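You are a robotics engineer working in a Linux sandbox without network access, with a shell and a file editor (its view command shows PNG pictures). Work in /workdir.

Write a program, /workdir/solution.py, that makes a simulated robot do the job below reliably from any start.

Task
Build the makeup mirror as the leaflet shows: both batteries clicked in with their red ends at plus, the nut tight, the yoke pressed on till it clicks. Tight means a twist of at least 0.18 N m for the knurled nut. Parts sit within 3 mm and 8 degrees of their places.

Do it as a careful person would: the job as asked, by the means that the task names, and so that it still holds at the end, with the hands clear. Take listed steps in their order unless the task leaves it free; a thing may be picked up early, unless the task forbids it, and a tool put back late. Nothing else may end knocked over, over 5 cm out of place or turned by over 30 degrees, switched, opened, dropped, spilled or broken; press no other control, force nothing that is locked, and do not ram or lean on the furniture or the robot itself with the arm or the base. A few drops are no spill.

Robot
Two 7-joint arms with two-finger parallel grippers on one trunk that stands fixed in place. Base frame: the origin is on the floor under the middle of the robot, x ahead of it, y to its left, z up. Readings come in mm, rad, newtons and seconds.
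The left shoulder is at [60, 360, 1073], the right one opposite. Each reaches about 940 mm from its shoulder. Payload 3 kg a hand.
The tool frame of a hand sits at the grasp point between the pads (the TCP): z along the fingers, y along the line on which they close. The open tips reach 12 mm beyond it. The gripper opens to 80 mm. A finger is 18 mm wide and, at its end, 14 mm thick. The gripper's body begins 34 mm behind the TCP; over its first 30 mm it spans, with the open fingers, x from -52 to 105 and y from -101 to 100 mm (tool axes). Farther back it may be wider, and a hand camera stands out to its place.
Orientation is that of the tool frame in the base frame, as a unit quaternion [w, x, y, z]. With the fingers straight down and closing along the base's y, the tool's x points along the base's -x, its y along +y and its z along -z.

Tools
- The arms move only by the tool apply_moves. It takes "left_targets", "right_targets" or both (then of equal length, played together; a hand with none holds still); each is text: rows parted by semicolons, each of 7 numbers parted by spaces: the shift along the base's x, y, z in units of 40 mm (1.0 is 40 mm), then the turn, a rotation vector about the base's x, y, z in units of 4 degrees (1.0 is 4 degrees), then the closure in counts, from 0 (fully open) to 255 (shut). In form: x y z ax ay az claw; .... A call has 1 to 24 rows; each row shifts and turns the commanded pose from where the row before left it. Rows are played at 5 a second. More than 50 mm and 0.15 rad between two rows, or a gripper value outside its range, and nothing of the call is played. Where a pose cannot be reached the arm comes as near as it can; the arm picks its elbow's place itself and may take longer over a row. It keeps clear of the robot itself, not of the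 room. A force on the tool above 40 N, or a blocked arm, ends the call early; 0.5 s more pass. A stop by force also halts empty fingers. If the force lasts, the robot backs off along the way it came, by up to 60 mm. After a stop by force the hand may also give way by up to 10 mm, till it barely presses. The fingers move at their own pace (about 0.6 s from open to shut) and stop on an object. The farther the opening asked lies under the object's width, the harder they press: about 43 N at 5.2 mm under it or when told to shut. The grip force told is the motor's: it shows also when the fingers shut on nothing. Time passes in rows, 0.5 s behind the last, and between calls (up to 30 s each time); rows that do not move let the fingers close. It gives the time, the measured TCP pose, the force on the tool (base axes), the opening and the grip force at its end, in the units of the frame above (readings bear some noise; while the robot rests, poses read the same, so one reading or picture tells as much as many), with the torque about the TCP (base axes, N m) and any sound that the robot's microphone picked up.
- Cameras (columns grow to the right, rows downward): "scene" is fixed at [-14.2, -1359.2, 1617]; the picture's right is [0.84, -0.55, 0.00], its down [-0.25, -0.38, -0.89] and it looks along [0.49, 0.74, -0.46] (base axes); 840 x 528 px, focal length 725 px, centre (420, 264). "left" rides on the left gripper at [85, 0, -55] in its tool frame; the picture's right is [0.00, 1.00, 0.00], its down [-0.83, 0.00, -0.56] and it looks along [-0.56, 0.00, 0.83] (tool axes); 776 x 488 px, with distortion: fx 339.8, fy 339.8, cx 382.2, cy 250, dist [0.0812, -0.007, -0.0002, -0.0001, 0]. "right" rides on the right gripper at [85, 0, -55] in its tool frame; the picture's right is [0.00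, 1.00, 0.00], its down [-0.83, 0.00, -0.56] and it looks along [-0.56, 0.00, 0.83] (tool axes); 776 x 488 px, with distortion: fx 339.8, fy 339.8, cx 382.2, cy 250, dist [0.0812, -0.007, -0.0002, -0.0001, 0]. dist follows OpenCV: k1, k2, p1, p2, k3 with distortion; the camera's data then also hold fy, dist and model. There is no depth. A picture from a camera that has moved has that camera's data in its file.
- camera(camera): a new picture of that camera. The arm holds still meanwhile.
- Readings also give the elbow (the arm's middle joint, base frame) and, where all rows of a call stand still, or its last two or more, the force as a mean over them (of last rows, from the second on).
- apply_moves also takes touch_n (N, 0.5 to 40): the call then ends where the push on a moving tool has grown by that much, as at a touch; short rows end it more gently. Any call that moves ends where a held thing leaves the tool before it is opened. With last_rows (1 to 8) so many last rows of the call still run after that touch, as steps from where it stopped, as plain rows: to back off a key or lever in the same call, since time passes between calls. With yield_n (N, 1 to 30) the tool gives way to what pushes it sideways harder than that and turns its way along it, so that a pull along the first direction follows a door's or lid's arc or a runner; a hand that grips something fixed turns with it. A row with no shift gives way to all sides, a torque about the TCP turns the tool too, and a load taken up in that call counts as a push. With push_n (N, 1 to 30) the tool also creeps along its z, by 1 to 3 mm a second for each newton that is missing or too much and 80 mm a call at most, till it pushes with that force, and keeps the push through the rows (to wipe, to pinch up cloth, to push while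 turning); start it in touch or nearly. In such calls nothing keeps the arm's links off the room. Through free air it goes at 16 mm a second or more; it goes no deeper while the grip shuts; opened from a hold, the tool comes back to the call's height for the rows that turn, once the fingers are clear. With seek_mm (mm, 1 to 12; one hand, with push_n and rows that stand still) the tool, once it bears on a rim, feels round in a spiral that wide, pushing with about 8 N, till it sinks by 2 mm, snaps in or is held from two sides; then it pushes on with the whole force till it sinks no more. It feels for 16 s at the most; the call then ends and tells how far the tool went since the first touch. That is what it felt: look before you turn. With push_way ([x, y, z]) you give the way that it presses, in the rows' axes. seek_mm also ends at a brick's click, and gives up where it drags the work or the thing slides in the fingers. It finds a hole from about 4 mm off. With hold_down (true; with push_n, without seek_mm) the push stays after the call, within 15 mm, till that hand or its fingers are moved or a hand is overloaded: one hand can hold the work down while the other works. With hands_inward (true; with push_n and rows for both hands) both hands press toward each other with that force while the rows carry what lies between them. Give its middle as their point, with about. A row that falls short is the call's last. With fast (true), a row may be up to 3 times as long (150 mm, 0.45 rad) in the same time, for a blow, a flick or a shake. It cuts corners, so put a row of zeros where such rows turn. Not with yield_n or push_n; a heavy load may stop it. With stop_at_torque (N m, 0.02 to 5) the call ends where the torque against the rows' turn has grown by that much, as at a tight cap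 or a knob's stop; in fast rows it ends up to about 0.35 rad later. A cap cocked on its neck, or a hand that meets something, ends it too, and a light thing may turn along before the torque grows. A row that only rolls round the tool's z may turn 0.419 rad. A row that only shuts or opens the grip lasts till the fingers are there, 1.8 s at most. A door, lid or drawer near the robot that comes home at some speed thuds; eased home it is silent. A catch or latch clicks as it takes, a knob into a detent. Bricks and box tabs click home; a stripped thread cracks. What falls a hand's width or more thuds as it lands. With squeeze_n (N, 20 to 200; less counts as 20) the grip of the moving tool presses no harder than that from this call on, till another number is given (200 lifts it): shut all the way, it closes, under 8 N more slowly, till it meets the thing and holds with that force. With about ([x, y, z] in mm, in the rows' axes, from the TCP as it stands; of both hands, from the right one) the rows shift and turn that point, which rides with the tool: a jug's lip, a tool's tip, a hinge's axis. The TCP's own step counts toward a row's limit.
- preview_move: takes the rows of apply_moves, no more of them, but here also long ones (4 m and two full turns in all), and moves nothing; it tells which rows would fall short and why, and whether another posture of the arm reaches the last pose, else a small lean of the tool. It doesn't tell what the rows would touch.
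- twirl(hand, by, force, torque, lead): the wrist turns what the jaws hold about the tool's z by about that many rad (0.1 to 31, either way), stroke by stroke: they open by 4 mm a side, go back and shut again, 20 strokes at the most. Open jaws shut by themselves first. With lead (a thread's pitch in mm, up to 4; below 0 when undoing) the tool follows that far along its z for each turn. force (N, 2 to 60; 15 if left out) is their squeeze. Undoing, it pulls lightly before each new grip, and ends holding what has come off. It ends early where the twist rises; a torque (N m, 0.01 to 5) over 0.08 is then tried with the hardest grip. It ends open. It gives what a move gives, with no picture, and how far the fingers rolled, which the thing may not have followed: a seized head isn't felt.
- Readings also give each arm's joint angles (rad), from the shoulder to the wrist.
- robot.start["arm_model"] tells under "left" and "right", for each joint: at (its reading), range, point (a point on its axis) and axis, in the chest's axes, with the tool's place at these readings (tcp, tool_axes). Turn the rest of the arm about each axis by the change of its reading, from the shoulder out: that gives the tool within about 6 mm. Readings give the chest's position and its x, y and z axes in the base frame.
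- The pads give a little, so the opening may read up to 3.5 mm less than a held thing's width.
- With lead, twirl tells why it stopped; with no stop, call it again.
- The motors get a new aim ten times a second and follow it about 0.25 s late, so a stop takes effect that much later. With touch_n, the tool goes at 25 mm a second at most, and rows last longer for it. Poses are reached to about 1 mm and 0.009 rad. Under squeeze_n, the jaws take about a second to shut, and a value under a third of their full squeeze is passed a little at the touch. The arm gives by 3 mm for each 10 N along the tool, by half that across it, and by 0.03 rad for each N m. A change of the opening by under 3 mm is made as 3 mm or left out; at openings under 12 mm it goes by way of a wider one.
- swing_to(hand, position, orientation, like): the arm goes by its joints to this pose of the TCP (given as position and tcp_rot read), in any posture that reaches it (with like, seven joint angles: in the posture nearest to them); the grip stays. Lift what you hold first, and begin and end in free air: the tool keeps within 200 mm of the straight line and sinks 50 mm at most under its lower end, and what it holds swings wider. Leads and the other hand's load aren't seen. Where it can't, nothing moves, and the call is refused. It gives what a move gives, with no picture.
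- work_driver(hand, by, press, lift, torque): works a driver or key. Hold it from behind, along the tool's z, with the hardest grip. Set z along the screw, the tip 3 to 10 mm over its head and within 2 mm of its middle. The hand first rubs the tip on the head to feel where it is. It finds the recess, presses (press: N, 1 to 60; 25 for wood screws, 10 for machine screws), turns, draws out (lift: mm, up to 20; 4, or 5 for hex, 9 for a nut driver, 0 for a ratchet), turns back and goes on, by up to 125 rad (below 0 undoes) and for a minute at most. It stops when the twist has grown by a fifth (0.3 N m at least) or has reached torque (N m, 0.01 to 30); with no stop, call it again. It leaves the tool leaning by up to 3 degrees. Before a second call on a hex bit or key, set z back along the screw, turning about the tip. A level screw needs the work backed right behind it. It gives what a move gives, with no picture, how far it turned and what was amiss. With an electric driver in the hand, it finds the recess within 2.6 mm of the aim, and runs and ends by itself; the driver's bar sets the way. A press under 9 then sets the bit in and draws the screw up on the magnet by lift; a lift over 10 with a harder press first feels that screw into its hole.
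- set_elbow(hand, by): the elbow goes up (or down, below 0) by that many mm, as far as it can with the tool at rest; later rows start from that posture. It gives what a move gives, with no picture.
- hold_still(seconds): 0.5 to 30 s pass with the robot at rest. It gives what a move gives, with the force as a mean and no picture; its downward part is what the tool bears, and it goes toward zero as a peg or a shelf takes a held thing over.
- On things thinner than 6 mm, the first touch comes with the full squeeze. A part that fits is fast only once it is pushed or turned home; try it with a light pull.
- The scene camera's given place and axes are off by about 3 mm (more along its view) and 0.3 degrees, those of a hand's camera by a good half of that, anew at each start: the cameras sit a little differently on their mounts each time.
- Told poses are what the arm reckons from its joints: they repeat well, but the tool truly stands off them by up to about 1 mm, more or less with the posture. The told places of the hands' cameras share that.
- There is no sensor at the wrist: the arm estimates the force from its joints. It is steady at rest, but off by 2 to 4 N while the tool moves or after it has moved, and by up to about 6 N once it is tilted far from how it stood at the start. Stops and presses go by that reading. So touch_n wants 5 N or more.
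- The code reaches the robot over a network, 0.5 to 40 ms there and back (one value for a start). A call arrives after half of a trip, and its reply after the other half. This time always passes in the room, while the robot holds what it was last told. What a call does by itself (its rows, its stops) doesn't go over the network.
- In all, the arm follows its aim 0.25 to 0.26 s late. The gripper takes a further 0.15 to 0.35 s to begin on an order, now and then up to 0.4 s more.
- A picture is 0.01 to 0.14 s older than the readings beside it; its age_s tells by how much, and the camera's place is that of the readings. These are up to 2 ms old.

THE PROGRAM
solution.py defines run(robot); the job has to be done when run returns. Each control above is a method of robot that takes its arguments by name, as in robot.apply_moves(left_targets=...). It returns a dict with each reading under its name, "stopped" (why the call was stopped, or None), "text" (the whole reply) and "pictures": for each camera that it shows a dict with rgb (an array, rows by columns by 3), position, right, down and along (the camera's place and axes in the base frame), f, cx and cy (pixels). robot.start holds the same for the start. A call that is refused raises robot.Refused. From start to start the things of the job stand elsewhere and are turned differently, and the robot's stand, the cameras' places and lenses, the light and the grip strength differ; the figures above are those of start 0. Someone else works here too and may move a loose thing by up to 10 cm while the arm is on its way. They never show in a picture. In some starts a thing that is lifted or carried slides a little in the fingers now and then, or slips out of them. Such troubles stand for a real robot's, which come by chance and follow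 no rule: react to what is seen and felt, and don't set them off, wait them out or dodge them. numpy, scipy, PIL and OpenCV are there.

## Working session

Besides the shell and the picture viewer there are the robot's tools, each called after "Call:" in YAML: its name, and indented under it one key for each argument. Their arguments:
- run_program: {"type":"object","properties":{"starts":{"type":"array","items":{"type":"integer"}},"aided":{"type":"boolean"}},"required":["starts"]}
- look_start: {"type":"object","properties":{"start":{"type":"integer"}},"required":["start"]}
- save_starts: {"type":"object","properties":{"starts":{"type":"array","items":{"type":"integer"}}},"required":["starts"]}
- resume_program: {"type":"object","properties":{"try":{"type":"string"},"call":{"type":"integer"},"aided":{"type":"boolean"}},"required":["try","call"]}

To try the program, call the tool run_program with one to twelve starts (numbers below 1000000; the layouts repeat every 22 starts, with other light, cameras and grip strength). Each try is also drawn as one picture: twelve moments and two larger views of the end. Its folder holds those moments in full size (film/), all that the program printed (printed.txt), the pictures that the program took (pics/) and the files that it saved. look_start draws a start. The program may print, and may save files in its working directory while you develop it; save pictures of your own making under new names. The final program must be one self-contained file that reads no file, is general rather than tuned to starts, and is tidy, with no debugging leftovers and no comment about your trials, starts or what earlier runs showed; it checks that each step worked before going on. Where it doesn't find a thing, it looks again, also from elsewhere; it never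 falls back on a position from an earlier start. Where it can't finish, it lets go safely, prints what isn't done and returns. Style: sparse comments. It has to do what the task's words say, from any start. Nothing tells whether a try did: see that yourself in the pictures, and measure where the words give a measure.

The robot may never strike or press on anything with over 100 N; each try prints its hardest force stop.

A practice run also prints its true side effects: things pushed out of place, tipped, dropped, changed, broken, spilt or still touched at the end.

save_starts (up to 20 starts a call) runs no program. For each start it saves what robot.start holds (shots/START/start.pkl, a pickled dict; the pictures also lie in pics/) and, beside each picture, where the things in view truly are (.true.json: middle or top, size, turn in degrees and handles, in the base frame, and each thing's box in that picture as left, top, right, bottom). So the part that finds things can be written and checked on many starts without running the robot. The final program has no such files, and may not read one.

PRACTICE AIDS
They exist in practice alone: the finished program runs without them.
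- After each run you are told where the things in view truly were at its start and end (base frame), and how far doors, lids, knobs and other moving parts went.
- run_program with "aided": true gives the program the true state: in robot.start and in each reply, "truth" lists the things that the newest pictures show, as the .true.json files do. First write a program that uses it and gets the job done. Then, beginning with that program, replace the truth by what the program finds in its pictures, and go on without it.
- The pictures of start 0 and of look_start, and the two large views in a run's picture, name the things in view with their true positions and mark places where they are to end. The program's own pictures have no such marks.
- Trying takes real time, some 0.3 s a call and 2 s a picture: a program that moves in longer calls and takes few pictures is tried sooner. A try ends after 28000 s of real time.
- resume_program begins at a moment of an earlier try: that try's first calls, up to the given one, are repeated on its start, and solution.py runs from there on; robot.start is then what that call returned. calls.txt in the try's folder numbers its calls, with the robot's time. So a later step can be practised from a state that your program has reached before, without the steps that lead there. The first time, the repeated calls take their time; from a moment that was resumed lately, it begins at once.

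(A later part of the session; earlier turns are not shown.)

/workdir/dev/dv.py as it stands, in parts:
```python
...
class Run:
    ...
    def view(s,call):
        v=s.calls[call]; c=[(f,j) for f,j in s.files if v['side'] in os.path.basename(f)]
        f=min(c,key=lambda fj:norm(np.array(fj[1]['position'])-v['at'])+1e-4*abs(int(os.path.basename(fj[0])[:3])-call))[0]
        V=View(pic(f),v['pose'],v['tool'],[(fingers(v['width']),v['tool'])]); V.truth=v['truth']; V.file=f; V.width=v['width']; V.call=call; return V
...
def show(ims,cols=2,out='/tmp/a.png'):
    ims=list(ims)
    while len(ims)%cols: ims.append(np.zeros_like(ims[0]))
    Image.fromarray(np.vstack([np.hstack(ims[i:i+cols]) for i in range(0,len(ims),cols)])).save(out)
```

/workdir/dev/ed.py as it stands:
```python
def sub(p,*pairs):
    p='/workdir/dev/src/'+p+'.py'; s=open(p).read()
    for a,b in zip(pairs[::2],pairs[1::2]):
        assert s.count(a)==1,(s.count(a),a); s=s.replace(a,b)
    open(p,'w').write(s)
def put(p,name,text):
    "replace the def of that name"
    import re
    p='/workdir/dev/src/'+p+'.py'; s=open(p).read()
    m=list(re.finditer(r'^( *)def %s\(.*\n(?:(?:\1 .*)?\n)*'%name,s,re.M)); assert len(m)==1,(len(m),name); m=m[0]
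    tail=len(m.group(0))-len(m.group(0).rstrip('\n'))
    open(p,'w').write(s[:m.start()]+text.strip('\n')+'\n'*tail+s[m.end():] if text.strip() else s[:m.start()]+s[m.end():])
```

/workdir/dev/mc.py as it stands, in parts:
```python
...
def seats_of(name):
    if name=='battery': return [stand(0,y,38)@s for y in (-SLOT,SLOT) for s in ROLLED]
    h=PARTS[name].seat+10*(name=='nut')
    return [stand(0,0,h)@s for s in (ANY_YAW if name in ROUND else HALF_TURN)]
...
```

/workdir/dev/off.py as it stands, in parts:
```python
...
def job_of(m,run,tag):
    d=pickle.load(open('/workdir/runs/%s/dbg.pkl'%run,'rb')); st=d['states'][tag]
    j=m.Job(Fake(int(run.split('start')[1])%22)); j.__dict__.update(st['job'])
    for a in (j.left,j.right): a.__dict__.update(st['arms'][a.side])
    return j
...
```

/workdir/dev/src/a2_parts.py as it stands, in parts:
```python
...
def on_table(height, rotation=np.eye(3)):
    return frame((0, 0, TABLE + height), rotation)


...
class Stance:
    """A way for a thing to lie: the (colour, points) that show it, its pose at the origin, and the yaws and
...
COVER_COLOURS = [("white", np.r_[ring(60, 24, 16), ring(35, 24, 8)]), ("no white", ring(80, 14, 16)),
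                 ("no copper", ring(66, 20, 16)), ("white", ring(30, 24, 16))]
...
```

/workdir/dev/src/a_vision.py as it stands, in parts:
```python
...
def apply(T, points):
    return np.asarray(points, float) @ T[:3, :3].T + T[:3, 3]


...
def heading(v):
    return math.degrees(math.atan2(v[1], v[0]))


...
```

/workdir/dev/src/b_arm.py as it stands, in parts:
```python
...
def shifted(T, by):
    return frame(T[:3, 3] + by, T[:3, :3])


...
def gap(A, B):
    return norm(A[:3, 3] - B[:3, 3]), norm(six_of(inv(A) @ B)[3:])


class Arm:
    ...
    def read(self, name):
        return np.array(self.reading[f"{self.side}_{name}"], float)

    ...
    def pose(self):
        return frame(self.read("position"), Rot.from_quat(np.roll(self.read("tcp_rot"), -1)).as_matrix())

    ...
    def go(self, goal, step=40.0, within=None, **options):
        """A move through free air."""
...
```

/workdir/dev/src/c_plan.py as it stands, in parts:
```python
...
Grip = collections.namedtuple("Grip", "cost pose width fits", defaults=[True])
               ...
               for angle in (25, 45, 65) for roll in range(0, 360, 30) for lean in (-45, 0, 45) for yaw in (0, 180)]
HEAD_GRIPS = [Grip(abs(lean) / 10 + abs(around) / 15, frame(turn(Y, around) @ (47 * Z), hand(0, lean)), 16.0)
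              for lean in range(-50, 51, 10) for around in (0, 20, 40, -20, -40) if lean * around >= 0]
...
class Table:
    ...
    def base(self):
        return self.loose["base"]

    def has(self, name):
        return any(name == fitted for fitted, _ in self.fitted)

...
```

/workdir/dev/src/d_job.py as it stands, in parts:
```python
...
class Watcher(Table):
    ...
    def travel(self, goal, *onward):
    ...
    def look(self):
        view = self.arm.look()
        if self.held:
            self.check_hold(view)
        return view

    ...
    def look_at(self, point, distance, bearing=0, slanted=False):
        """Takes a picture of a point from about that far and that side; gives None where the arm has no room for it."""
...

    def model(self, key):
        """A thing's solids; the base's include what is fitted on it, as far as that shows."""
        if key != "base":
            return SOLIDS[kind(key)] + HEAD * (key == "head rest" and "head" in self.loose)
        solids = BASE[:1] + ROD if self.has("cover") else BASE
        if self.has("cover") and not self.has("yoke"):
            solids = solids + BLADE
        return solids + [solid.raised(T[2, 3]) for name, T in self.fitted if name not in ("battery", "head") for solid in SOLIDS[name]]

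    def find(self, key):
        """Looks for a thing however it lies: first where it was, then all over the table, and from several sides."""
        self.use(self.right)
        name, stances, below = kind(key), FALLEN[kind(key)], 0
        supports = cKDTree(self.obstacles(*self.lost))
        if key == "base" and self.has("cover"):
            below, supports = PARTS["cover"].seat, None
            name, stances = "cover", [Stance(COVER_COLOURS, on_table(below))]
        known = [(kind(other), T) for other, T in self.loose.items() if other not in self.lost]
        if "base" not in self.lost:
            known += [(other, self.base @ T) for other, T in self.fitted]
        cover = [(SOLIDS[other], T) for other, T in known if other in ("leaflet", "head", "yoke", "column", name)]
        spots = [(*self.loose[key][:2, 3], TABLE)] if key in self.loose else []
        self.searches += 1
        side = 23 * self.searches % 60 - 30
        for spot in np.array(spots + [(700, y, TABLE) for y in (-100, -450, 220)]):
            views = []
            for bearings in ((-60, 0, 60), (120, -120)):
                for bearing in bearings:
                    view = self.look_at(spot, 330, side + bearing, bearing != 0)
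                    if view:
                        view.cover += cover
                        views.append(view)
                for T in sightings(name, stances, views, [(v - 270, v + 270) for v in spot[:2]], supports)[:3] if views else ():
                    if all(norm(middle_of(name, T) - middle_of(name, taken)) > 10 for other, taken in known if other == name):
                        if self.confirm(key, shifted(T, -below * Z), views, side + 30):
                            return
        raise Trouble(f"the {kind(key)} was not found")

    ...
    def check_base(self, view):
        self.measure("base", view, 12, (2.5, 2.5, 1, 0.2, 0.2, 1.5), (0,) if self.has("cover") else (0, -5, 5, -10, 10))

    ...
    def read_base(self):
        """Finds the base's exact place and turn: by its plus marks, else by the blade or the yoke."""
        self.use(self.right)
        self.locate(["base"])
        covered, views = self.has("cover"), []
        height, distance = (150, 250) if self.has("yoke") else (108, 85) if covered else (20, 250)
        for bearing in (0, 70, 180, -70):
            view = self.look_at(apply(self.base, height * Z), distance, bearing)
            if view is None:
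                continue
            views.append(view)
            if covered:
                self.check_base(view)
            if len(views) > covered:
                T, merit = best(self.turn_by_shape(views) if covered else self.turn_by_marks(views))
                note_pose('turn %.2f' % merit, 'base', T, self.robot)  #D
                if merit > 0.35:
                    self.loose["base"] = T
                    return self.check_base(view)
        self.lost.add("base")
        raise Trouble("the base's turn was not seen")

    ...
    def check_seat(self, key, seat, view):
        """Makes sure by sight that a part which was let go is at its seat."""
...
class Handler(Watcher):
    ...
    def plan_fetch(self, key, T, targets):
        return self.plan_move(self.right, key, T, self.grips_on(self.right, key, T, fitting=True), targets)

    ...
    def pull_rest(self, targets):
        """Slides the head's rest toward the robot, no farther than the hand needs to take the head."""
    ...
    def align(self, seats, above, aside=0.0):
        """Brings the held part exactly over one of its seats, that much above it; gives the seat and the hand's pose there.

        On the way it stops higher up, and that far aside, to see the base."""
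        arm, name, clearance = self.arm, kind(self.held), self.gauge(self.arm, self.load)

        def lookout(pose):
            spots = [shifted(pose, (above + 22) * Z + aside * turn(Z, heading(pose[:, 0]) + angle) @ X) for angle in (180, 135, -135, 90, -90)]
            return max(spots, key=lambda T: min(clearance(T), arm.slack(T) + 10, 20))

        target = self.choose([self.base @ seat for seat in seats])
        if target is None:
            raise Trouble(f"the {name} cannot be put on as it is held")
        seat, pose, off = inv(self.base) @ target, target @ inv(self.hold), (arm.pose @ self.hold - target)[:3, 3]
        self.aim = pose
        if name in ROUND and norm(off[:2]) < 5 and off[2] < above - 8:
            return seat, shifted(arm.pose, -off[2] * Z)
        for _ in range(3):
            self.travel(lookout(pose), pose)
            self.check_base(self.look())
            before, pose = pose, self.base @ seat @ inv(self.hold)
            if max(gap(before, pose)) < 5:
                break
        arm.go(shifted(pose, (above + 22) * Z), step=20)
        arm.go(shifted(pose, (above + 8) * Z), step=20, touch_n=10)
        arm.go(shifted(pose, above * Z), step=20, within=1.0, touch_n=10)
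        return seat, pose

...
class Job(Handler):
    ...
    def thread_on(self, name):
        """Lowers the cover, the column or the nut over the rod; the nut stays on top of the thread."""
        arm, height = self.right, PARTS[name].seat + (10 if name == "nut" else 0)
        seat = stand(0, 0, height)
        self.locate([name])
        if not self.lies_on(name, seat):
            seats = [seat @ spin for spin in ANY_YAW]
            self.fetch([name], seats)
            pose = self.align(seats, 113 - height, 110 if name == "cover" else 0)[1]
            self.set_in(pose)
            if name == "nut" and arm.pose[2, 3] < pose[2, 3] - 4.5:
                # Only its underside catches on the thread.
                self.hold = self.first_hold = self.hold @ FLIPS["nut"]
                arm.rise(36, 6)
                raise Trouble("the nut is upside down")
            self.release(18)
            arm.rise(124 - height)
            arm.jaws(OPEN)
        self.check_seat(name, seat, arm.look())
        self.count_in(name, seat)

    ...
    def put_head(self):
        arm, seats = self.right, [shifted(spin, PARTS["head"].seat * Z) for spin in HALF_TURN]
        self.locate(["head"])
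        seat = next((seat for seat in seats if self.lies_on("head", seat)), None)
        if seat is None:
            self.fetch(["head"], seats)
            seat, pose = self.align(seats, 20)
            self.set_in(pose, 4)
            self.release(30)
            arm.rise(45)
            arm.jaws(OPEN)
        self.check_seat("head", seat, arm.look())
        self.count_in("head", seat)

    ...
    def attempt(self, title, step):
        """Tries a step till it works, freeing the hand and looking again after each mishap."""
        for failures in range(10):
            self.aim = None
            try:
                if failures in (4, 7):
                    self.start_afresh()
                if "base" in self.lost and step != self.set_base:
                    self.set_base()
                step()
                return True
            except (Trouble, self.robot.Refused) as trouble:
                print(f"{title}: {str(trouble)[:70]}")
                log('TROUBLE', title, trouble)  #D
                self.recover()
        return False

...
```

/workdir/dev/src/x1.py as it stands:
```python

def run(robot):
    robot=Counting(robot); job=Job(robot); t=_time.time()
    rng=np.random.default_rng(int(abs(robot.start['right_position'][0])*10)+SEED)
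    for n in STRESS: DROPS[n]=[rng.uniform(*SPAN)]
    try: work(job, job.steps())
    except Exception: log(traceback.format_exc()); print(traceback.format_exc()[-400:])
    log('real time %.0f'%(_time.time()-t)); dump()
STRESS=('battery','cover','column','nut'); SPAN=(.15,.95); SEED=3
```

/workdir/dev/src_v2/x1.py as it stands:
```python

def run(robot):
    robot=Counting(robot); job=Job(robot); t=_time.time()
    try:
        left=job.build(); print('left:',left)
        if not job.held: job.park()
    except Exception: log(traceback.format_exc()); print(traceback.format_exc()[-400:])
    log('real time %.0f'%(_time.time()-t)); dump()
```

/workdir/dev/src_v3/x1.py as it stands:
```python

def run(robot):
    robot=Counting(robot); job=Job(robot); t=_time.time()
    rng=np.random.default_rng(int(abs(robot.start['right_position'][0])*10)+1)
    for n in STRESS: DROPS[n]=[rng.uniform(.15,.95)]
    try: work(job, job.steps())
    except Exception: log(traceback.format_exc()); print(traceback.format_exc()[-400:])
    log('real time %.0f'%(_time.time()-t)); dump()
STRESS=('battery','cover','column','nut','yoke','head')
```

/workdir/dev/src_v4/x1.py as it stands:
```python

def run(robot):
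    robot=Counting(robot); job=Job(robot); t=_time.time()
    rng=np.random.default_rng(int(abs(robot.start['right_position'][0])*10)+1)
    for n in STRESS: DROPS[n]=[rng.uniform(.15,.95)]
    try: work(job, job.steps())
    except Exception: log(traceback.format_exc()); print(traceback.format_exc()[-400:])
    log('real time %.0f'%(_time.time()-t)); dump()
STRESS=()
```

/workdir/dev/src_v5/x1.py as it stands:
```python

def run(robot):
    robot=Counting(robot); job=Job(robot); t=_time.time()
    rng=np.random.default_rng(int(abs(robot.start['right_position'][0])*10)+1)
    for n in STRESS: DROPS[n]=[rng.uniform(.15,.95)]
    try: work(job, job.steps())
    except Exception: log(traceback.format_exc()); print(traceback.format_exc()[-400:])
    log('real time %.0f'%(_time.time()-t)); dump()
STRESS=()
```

Call:
resume_program:
  try: "040_start28"
  call: 387
  aided: true

```text
start 28: the program ran to its end; ended at 1342 s after 680 calls; force stops 0; side effects: none; picture: runs/041_start28/film.png
truly, at the start (base frame, mm): mirror base middle [791.0, -170.0, 794.0], turned 149.0 degrees; battery cover middle [853.0, 37.0, 759.0], turned 128.0 degrees; column middle [664.0, 167.0, 752.0], turned -121.0 degrees; mirror head middle [960.0, -403.0, 813.0], turned -62.0 degrees; battery middle [620.0, 74.0, 755.0], turned -82.0 degrees; battery middle [664.0, 81.0, 755.0], turned 98.0 degrees; knurled nut middle [654.0, 258.0, 746.0], turned -157.0 degrees; yoke middle [625.0, -434.0, 797.0], turned -86.0 degrees; battery rest middle [642.0, 78.0, 746.0], turned -82.0 degrees; yoke rest middle [625.0, -434.0, 752.0], turned -86.0 degrees
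truly, at the end (base frame, mm): mirror base middle [671.0, -131.0, 794.0], turned 139.0 degrees; battery cover middle [672.0, -130.0, 775.0], turned 137.0 degrees; column middle [671.0, -131.0, 807.0], turned 62.0 degrees; mirror head middle [671.0, -131.0, 919.0], turned 139.0 degrees; battery middle [654.0, -152.0, 767.0], turned 139.0 degrees; battery middle [689.0, -111.0, 767.0], turned 138.0 degrees; knurled nut middle [671.0, -131.0, 826.0], turned 6.0 degrees; yoke middle [671.0, -131.0, 880.0], turned -41.0 degrees; battery rest middle [642.0, 78.0, 746.0], turned -82.0 degrees; yoke rest middle [625.0, -434.0, 752.0], turned -86.0 degrees
the cover: the cover is not where it was
the mirror head: the base is not where it was
the mirror head: the base is not where it was
the mirror head: the base is not where it was
the mirror head: the base is not where it was
the mirror head: the base is not where it was
the mirror head: the base is not where it was
the mirror head: the base is not where it was
the mirror head: the base is not where it was
the mirror head: the base is not where it was
the mirror head: the base is not where it was
Not done: the mirror head, putting the head's rest back
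clearing the hand: the base is not where it was
clearing the hand: the base is not where it was
clearing the hand: the base is not where it was
clearing the hand: the base is not where it was
clearing the hand: the base is not where it was
clearing the hand: the base is not where it was
clearing the hand: the base is not where it was
clearing the hand: the base is not where it was
clearing the hand: the base is not where it was
clearing the hand: the base is not where it was
```

```bash
cd /workdir; dev/lg 041_start28 '.' 200 | sed -n '1,/===== the cover/p' | grep -E "sightings|confirm|note|relay|measure|TROUB|hold|look r .*cover" | cut -c1-150;  dev/lg 041_start28 '===== the yoke' 200 | grep -v "way \| mv " | sed -n '/left to go/,$p' | sed -n 1,24p | cut -c1-150
```

```text
[397] sightings cover 0.74 (808.2 -73.3 779.1) z-1.00 0.68 (808.1 -73.3 754.9) z1.00 0.67 (808.2 -73.3 754.7) z1.00 0.48 (808.2 -73.2 779.1) z-1.00
[400] look r ..|cover (809 -74 759) y-54 t180
[400] confirm 0.80 0.80
[400] note cover (808.4 -73.3 778.9) 0.4 err (-0.6 0.6 0.4)
[416] relay right 1 13 (785.0 -251.9 804.8)
[420] measure 0.87 cover (808.6 -73.1 777.8) 0.4 err (-0.5 0.9 -0.7)
[422] measure 0.81 cover (808.7 -73.0 777.8) 0.5 err (-0.3 1.0 -0.7)
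[427] hold cover 0.79 0.78 (0.4 0.2 1.5 -0.1 -0.2 0.9) (-0.1 0.1 2.0 -0.0 0.2 1.1)
[432] look r cover (785 -270 825) y-1 t90
[432] hold cover 0.64 0.62 (0.2 0.0 2.0 -0.1 -0.3 0.9) (0.5 -0.2 2.5 -0.1 -0.4 0.6)
[439] measure 0.12 cover (784.9 -254.1 805.0) 91.7 err (4.1 116.4 46.0)
[439] TROUBLE the cover the cover is not where it was
[452] sightings cover 0.71 (782.0 -388.8 778.8) z-1.00 0.64 (782.1 -388.8 754.6) z1.00 0.62 (782.1 -388.9 754.4) z1.00 0.45 (782.0 -388.8 778.8) z-1.0
[455] look r cover (782 -390 759) y54 t180
[455] confirm 0.81 0.81
[455] note cover (782.0 -389.0 778.8) -0.4 err (0.0 1.0 0.3)
[471] relay right 1 12 (770.0 -326.9 804.8)
[475] measure 0.87 cover (781.7 -389.4 778.0) -0.3 err (-0.3 0.7 -0.5)
[477] measure 0.80 cover (781.6 -389.5 778.0) -0.4 err (-0.3 0.6 -0.5)
[482] hold cover 0.77 0.77 (0.5 0.1 1.3 -0.1 0.6 0.9) (0.2 0.1 1.5 -0.1 0.8 1.0)
[488] look r cover (770 -346 825) y180 t89
[488] hold cover 0.63 0.63 (0.4 -0.0 1.5 -0.2 0.2 0.8) (-0.3 -0.6 3.8 1.1 -0.5 1.5)
[496] look r cover (761 -345 805) y180 t90
[496] measure 0.63 cover (759.8 -325.1 804.5) -90.6 err (-1.6 0.4 -0.5)
[503] measure 0.84 cover (761.1 -324.0 805.1) -90.3 err (0.0 1.5 0.2)
[505] measure 0.84 cover (761.2 -323.8 804.8) -89.9 err (0.1 1.7 -0.1)
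[510] hold cover 0.85 0.85 (1.5 -0.1 -0.3 -0.3 -0.4 -0.3) (1.6 -0.1 -0.3 -0.3 -0.5 -0.4)
[515] look r ..|cover (656 -23 895) y171 t0
[515] hold cover 0.82 0.82 (1.8 -0.0 -0.3 -0.3 -0.5 -0.3) (1.9 -0.0 -0.3 -0.3 -0.6 -0.3)
[515] measure 0.87 base (667.7 -131.6 739.8) 171.2 err (-0.2 2.3 0.3) yaw 0.2
[520] hold cover 0.82 0.82 (1.9 -0.0 -0.3 -0.3 -0.5 -0.2) (1.9 -0.0 -0.3 -0.3 -0.5 -0.3)
[526] note cover (668.6 -132.0 755.9) 171.2 err (-0.4 0.6 0.4)
[726] left to go 11.4
[727] look r ..|yoke (668 -131 880) y-44 t0
[727] hold head 0.65 0.65 (0.7 -0.2 0.7 0.1 0.3 0.1) (0.7 -0.2 0.7 0.2 0.4 0.1)
[727] held head (667.4 -127.9 931.3) -43.5 err (-0.6 2.1 0.3) yaw -0.5
[729] left to go 1.0
[733] look r ..|yoke (671 -131 880) y-41 t0
[733] measure 0.00 base (667.3 -127.9 740.3) 137.0 err (-3.7 2.6 0.8) yaw -2.0
[733] TROUBLE the mirror head the base is not where it was
  973.  970.]
[739] look r ..|yoke (671 -131 880) y-41 t0
[742] look r ..|yoke (671 -131 880) y-41 t0
[745] look r ..|yoke (671 -131 880) y-41 t0
[745] sightings cover 0.62 (670.8 -129.7 756.3) z1.00 0.11 (658.2 -131.7 756.2) z1.00 0.03 (492.2 24.9 755.8) z1.00
[748] look r ..|yoke (671 -131 880) y-41 t0
[748] confirm 0.54 0.55
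[748] note base (671.0 -129.7 740.1) -0.5 err (-0.0 1.2 0.6) yaw 40.5
[751] look r head (671 -131 919) y139 t0
[751] measure 0.31 base (671.5 -129.6 740.6) -1.0 err (0.4 1.3 1.1) yaw 40.0
[751] TROUBLE the mirror head the base is not where it was
[756] look r ..|yoke (671 -131 880) y-41 t0
[759] look r ..|yoke (671 -131 880) y-41 t0
[762] look r ..|yoke (671 -131 880) y-41 t0
[762] sightings cover 0.54 (671.2 -129.4 756.6) z1.00 0.05 (484.0 -143.3 755.6) z1.00 0.04 (467.7 -103.8 756.2) z1.00
[765] look r ..|yoke (671 -131 880) y-41 t0
```

```bash
cd /workdir; dev/lg 041_start28 '^\[432\]' 200 | sed -n '3,11p' | cut -c1-150;  dev/lg 041_start28 '^\[72[0-9]\]' 200 | sed -n '1,18p' | grep " mv " | cut -c1-250; python3 - <<'E'
exec(open('/workdir/dev/dv.py').read())
r=Run('041_start28'); print(len(r.files))
show([cv2.resize(r.view(c).picture['rgb'],(582,366)) for c in (432,439,733,751)],2)
E
```

```text
[432] held cover (784.6 -251.0 824.3) 179.7 err (-0.6 -0.5 -0.7)
[433]   mv r t561 1 (827.9 -251.8 865.7) y-110 e (-0.2 -0.4 -0.4) 0.4 F (0.4 -1.8 0.3) Tz 0.05 w3.9 touch_n=10 
[434]   mv r t563 8 (828.1 -251.8 849.5) y-109 e (0.2 0.0 1.4) 0.2 F (-0.2 -0.2 -0.1) Tz 0.15 w3.9 touch_n=7 
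[435]   mv r t564 2 (828.1 -251.6 847.9) y-109 e (0.0 0.2 -1.6) 0.0 F (-0.4 -0.3 -1.7) Tz 0.09 w21.9  
[436]   mv r t566 6 (811.4 -225.7 864.5) y-109 e (-0.0 -0.0 0.1) 0.0 F (-1.2 -1.5 0.7) Tz 0.13 w21.9  
[437]   mv r t568 5 (779.9 -226.1 896.9) y-109 e (-0.2 0.4 0.1) 0.0 F (-0.6 -1.6 -1.0) Tz -0.07 w21.9  
[438]   mv r t569 2 (779.8 -226.6 896.5) y-109 e (-0.1 -0.5 -0.4) 0.0 F (1.0 -1.6 0.3) Tz -0.10 w80.0  
[439] look r 
[439] measure 0.12 cover (784.9 -254.1 805.0) 91.7 err (4.1 116.4 46.0)
[721]   mv r t965 35 (678.9 -142.0 1005.5) y137 e (-0.6 0.0 0.4) 0.3 F (2.5 0.0 -2.8) Tz 0.28 w16.1  
[723]   mv r t966 1 (678.8 -141.5 1005.4) y137 e (-0.0 -0.4 0.1) 0.1 F (1.8 0.0 -1.6) Tz 0.19 w16.1  
[724]   mv r t967 1 (678.7 -141.3 991.1) y137 e (-0.1 -0.2 -0.2) 0.2 F (1.2 -0.3 -1.6) Tz 0.24 w16.1 touch_n=10 
[725]   mv r t968 1 (678.7 -140.6 983.5) y137 e (-0.1 0.5 0.2) 0.2 F (0.0 0.2 -1.0) Tz 0.22 w16.1 touch_n=10 
[726]   mv r t970 12 (679.0 -141.1 974.7) y137 e (0.3 -0.5 19.4) 0.6 F (0.4 0.2 -0.9) Tz 0.12 w16.1 touch_n=8 ['stopped in row 7: touch
[728]   mv r t988 3 (679.4 -137.2 964.2) y140 e (0.4 3.9 -10.5) 2.6 F (5.0 -3.7 5.0) Tz 0.37 w16.1 push_n=10 seek_mm=6  ['the right tool went since the first touch: [0.1, 4.2, 1.5]']
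[729]   mv r t990 5 (681.1 -139.7 964.3) y139 e (1.7 -2.5 9.0) 0.2 F (3.0 -2.2 -0.3) Tz 0.26 w16.1 touch_n=8 ['stopped in row 4: touch
[730]   mv r t992 2 (681.9 -140.3 964.2) y139 e (0.8 -0.6 -0.1) 0.2 F (0.7 0.5 -0.4) Tz 0.23 w46.0  
[731]   mv r t994 5 (679.7 -138.0 1009.0) y139 e (-2.2 2.3 -0.2) 0.0 F (1.2 0.7 -1.3) Tz 0.12 w46.0  
149
```

View /tmp/a.png

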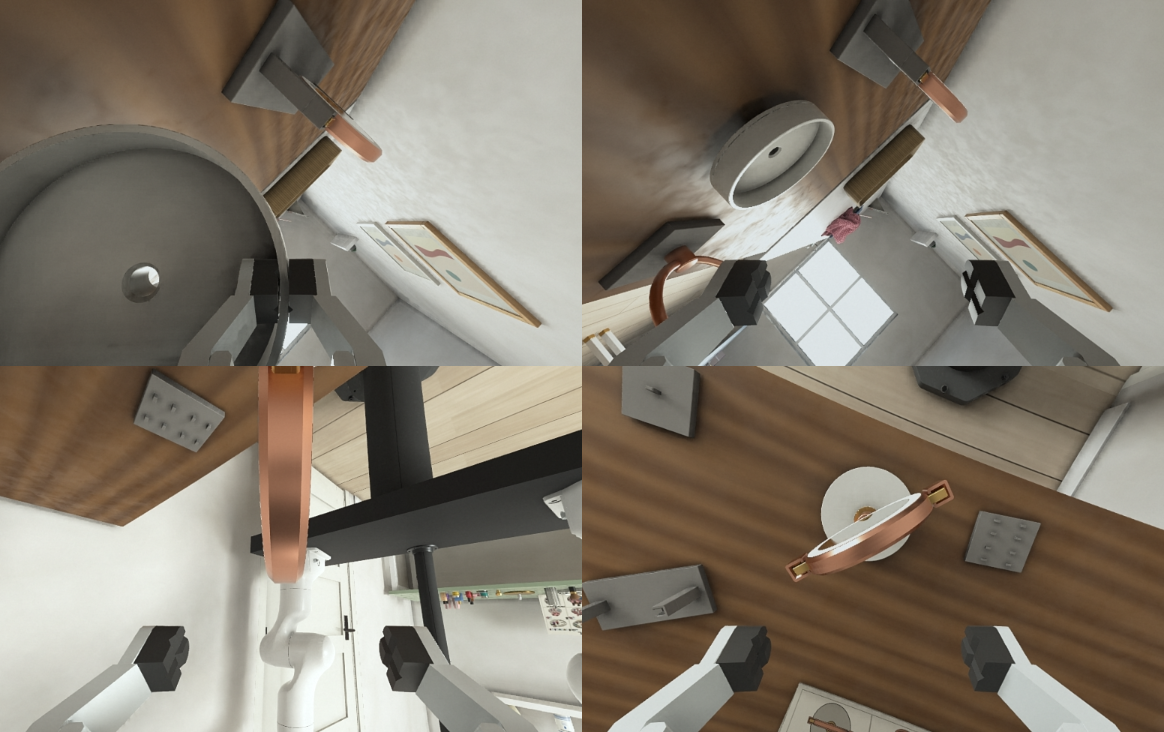

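```bash
cd /workdir; cat > /tmp/a.py <<'E'
import sys; sys.argv=['x']
exec(open('/workdir/dev/mc.py').read().split("if __name__")[0])
seen={}
for d in sorted(glob.glob('/workdir/runs/0[234]*_start*'))[::-1]:
    run=d.split('/')[-1]; L=int(run.split('start')[1])%22
    if L in seen or not os.path.exists(d+'/dbg.pkl'): continue
    try: j=off.job_of(m,run,'the yoke')
    except Exception as e: continue
    if 'head' not in j.loose: continue
    seen[L]=run; j.mishaps=[]; tg=[j.base@s for s in seats_of('head')]; j.arm=j.right
    def slide(goal): j.loose['head']=j.loose['head rest']=goal
    j.slide_rest=slide; j.rest_home=None; h0=j.loose['head']
    p=j.plan_fetch('head',h0,tg)
    if not p.grip: j.pull_rest(tg); p=j.plan_fetch('head',j.loose['head'],tg)
    H=j.loose['head']@p.grip.pose; lean=np.degrees(np.arcsin(H[2,0]))
    print(L,run,h0[:2,3].round(),round(heading(h0[:,0])),'pulled %.0f'%gap(h0,j.loose['head'])[0],'cost %.1f lean %.0f'%(p.cost,lean),'at',p.grip.pose[:3,3].round(),'base',j.base[:2,3].round(),round(heading(j.base[:,0])),flush=True)
E
python3 /tmp/a.py | sort -n
```

```text
0 034_start0 [ 912. -519.] -77 pulled 45 cost 6.6 lean -30 at [ 0.  0. 47.] base [ 758. -227.] -13
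1 040_start23 [ 797. -518.] 123 pulled 0 cost 0.7 lean -0 at [ 0.  0. 47.] base [ 705. -204.] -93
2 038_start24 [ 768. -534.] 98 pulled 0 cost 0.6 lean -0 at [ 0.  0. 47.] base [744. -74.] -132
3 040_start25 [ 773. -492.] 99 pulled 0 cost 0.5 lean -0 at [ 0.  0. 47.] base [ 670. -211.] -118
4 040_start26 [ 786. -490.] 121 pulled 0 cost 0.3 lean -0 at [ 0.  0. 47.] base [ 773. -262.] 158
5 038_start27 [ 950. -513.] 91 pulled 90 cost 7.4 lean 30 at [ 0.  0. 47.] base [ 659. -230.] 169
6 041_start28 [ 958. -402.] 118 pulled 45 cost 9.2 lean -40 at [16. -0. 44.] base [ 668. -129.] 137
7 040_start29 [ 836. -405.] 111 pulled 0 cost 1.5 lean -0 at [ 0.  0. 47.] base [ 784. -186.] -140
8 034_start30 [ 839. -477.] 58 pulled 0 cost 2.2 lean -10 at [ 0.  0. 47.] base [ 699. -201.] 154
9 040_start31 [ 729. -385.] 86 pulled 0 cost 1.8 lean 0 at [ 0.  0. 47.] base [751. -42.] 5
10 040_start32 [ 845. -401.] 82 pulled 0 cost 1.9 lean -0 at [ 0.  0. 47.] base [ 736. -207.] -7
11 038_start33 [ 702. -482.] 92 pulled 0 cost 0.5 lean -0 at [ 0.  0. 47.] base [ 680. -220.] -168
12 040_start34 [ 693. -436.] 118 pulled 0 cost 0.5 lean -0 at [ 0.  0. 47.] base [ 658. -258.] 164
13 032_start13 [ 841. -461.] 121 pulled 0 cost 1.9 lean -10 at [ 0.  0. 47.] base [ 675. -116.] -130
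14 038_start36 [ 830. -476.] 90 pulled 0 cost 1.4 lean -0 at [ 0.  0. 47.] base [ 775. -265.] 167
15 038_start37 [ 773. -482.] 115 pulled 0 cost 0.6 lean -0 at [ 0.  0. 47.] base [ 635. -116.] -84
16 032_start16 [ 881. -429.] 60 pulled 0 cost 5.6 lean 30 at [ 0.  0. 47.] base [ 792. -195.] -31
17 032_start17 [ 893. -334.] 64 pulled 0 cost 8.5 lean 30 at [ 0.  0. 47.] base [ 789. -174.] -160
18 036_start18 [ 839. -520.] 101 pulled 0 cost 2.7 lean -10 at [ 0.  0. 47.] base [ 712. -268.] -123
19 038_start41 [ 774. -378.] 78 pulled 0 cost 2.0 lean -0 at [ 0.  0. 47.] base [ 808. -231.] -100
20 038_start42 [ 816. -496.] 92 pulled 0 cost 1.0 lean -0 at [ 0.  0. 47.] base [ 706. -146.] -85
21 034_start21 [ 750. -466.] 100 pulled 0 cost 0.5 lean -0 at [ 0.  0. 47.] base [ 731. -157.] 43
```

```bash
cd /workdir; cat > /tmp/e.py <<'E'
exec(open('/workdir/dev/ed.py').read())
sub('c_plan','Grip(abs(lean) / 10 + abs(around) / 15, frame','Grip(max(lean / 10, -lean / 6) + abs(around) / 15, frame')
sub('d_job','''    def model(self, key):''','''    def see_base(self):
        """A picture from where the hand is, or from above if its camera points past the base."""
        view = self.look()
        return view.pose[2, 2] > -0.65 and self.look_at(apply(self.base, 80 * Z), 280) or view

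    def model(self, key):''',
'[Stance(COVER_COLOURS, on_table(below))]','[Stance(COVER_COLOURS, on_table(below, self.base[:3, :3]))]',
'''            if covered:
                self.check_base(view)
''','''            if covered and not self.has("yoke"):
                self.check_base(view)
''','''            self.check_base(self.look())
            before, pose''','''            self.check_base(self.see_base())
            before, pose''','''        arm.go(shifted(pose, (above + 22) * Z), step=20)
''','''        if gap(arm.pose, pose)[1] > 10:
            self.travel(lookout(pose), pose)
        arm.go(shifted(pose, (above + 22) * Z), step=20)
''','self.check_seat(name, seat, arm.look())','self.check_seat(name, seat, self.see_base())','self.check_seat("head", seat, arm.look())','self.check_seat("head", seat, self.see_base())',
'and step != self.set_base:','and step not in (self.set_base, self.let_go, self.park):')
E
python3 /tmp/e.py; dev/mk; sed -n '/^class View/,/^def edge_terms/p' dev/src/a_vision.py; sed -n '/^def detect(/,/^def carve/p' dev/src/a_vision.py;  python3 /tmp/a.py | sort -n | grep -v "lean -\?0"
```

```text
2023 lines
class View:
    """A hand camera's picture. pose is the camera's, tool the hand's; cover lists what blocks the view."""

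    def __init__(self, picture, pose, tool, cover=(), wood=None):
        self.picture, self.pose, self.tool, self.cover, self.wood = picture, pose, tool, list(cover), wood
        self.eye = pose[:3, 3]
        r, g, b = cv2.split(cv2.GaussianBlur(picture["rgb"].astype(np.float32), (0, 0), 0.7))
        self.tones = cv2.merge([(r + g + b) / 3, r - g, g - b])

    def colours(self):
        return colour_maps(self.picture["rgb"], wood_colour(self) if self.wood is None else self.wood)

    def project(self, points):
        picture = self.picture
        local = apply(inv(self.pose), points)
        x, y = np.moveaxis(np.clip(local[..., :2] / np.maximum(local[..., 2:], 1), -2, 2), -1, 0)
        k1, k2, p1, p2, k3 = picture["dist"]
        r = x * x + y * y
        gain = 1 + r * (k1 + r * (k2 + r * k3))
        return np.stack([picture["f"] * (x * gain + 2 * p1 * x * y + p2 * (r + 2 * x * x)) + picture["cx"],
                         picture["fy"] * (y * gain + 2 * p2 * x * y + p1 * (r + 2 * y * y)) + picture["cy"]], -1)

    def sees(self, points, margin=4):
        pixels = self.project(points)
        seen = ((pixels > margin) & (pixels < np.array(self.tones.shape[1::-1]) - margin)).all(1)
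        for solids, T in self.cover:
            seen &= ~hidden(solids, T, self.eye, points, -1)
        return seen

    def sample(self, colour, points):
        """The mean of a colour map over those of the points that are in sight."""
        seen = self.sees(points)
        if not seen.any():
            return 0.0
        return float(cv2.remap(self.colours[colour], np.float32(self.project(points[seen]))[None], None, cv2.INTER_LINEAR).mean())

    def lookup(self, grid):
        """Pixels for a grid of points, and weights that favour near, unblocked sight."""
        coarse = grid[::3, ::3].reshape(-1, 3)
        weight = self.sees(coarse) * (400 / norm(coarse - self.eye, axis=1)) ** 3
        weight = weight.reshape(grid[::3, ::3].shape[:2]).repeat(3, 0).repeat(3, 1)[:grid.shape[0], :grid.shape[1]]
        return np.float32(self.project(grid)), np.float32(weight)

    def profiles(self, pixels, normals, offsets):
        """Edge strength across each pixel, at the given offsets along its normal."""
        along = normals[:, ::-1] * (1, -1)
        ends = np.r_[offsets[0] - 1, offsets[0] - 0.5, offsets, offsets[-1] + 0.5, offsets[-1] + 1]
        spots = pixels[:, None] + ends[:, None] * normals[:, None]
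        rows = [cv2.remap(self.tones, np.float32(spots + k * along[:, None]), None, cv2.INTER_CUBIC,
                          borderMode=cv2.BORDER_REPLICATE) for k in (-1.3, 0, 1.3)]
        mean = sum(rows) / 3
        across = norm(mean[:, 3:-1] - mean[:, 1:-3], axis=2)
        askew = norm(rows[2] - rows[0], axis=2)[:, 2:-2] / 2.6
        return across, np.maximum(across - askew, 0)


def edge_terms(solids, T, pivot, view, reach):
def detect(probes, stance, yaws, views, area, cell, count=3):
    """Slides a pattern of (colour, points) over an area; gives the best (score, pose) pairs."""
    probes = [(colour, apply(stance, points)) for colour, points in probes]
    pad = int(max(norm(points[:, :2], axis=1).max() for _, points in probes) / cell) + 2
    xs, ys = (np.arange(low - pad * cell, high + pad * cell, cell) for low, high in area)
    grid = np.stack(np.meshgrid(xs, ys, [0.0], indexing="ij"), -1)[:, :, 0]
    shape = len(xs) - 2 * pad, len(ys) - 2 * pad

    @functools.cache
    def lookups(height):
        return [view.lookup(grid + height * Z) for view in views]

    @functools.cache
    def layer(colour, height):
        total = sum(weight * cv2.remap(view.colours[colour], pixels, None, cv2.INTER_LINEAR)
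                    for view, (pixels, weight) in zip(views, lookups(height)))
        return (total + 0.004) / (sum(weight for _, weight in lookups(height)) + 0.01)

    top, top_yaw = np.zeros(shape, np.float32), np.zeros(shape)
    for yaw in yaws:
        score = np.ones(shape, np.float32)
        for colour, points in probes:
            total = np.zeros(shape, np.float32)
            for x, y, z in points @ turn(Z, yaw).T:
                i, j = pad + round(x / cell), pad + round(y / cell)
                total += layer(colour, 2 * round(z / 2))[i:i + shape[0], j:j + shape[1]]
            score *= total / len(points)
        top_yaw[score > top] = yaw
        top = np.maximum(top, score)
    found = []
    for _ in range(count):
        i, j = np.unravel_index(top.argmax(), shape)
        pose = frame((xs[i + pad], ys[j + pad], 0), turn(Z, top_yaw[i, j])) @ stance
        found.append((float(top[i, j]) ** (1 / len(probes)), pose))
        cv2.circle(top, (int(j), int(i)), int(20 / cell), 0, -1)
    return found


def carve(colours, views, area, known, cell=3):
0 034_start0 [ 912. -519.] -77 pulled 45 cost 7.0 lean 30 at [ 0.  0. 47.] base [ 758. -227.] -13
5 038_start27 [ 950. -513.] 91 pulled 90 cost 7.4 lean 30 at [ 0.  0. 47.] base [ 659. -230.] 169
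6 041_start28 [ 958. -402.] 118 pulled 45 cost 8.9 lean 40 at [16.  0. 44.] base [ 668. -129.] 137
13 032_start13 [ 841. -461.] 121 pulled 0 cost 2.0 lean 10 at [ 0.  0. 47.] base [ 675. -116.] -130
16 032_start16 [ 881. -429.] 60 pulled 0 cost 5.6 lean 30 at [ 0.  0. 47.] base [ 792. -195.] -31
17 032_start17 [ 893. -334.] 64 pulled 0 cost 8.5 lean 30 at [ 0.  0. 47.] base [ 789. -174.] -160
18 036_start18 [ 839. -520.] 101 pulled 0 cost 2.7 lean 10 at [ 0.  0. 47.] base [ 712. -268.] -123
```

```bash
cd /workdir; cat > /tmp/e.py <<'E'
exec(open('/workdir/dev/ed.py').read())
sub('d_job','''        return view.pose[2, 2] > -0.65 and self.look_at(apply(self.base, 80 * Z), 280) or view
''','''        if view.pose[2, 2] > -0.65:
            view = self.look_at(apply(self.base, 80 * Z), 280) or view
        return view
''')
E
python3 /tmp/e.py; sed -i "s/^STRESS=.*/STRESS=(); SPAN=(.15,.95); SEED=3/" dev/src/x1.py; dev/mk; cp -r dev/src dev/src_v6
```

```text
2025 lines
```

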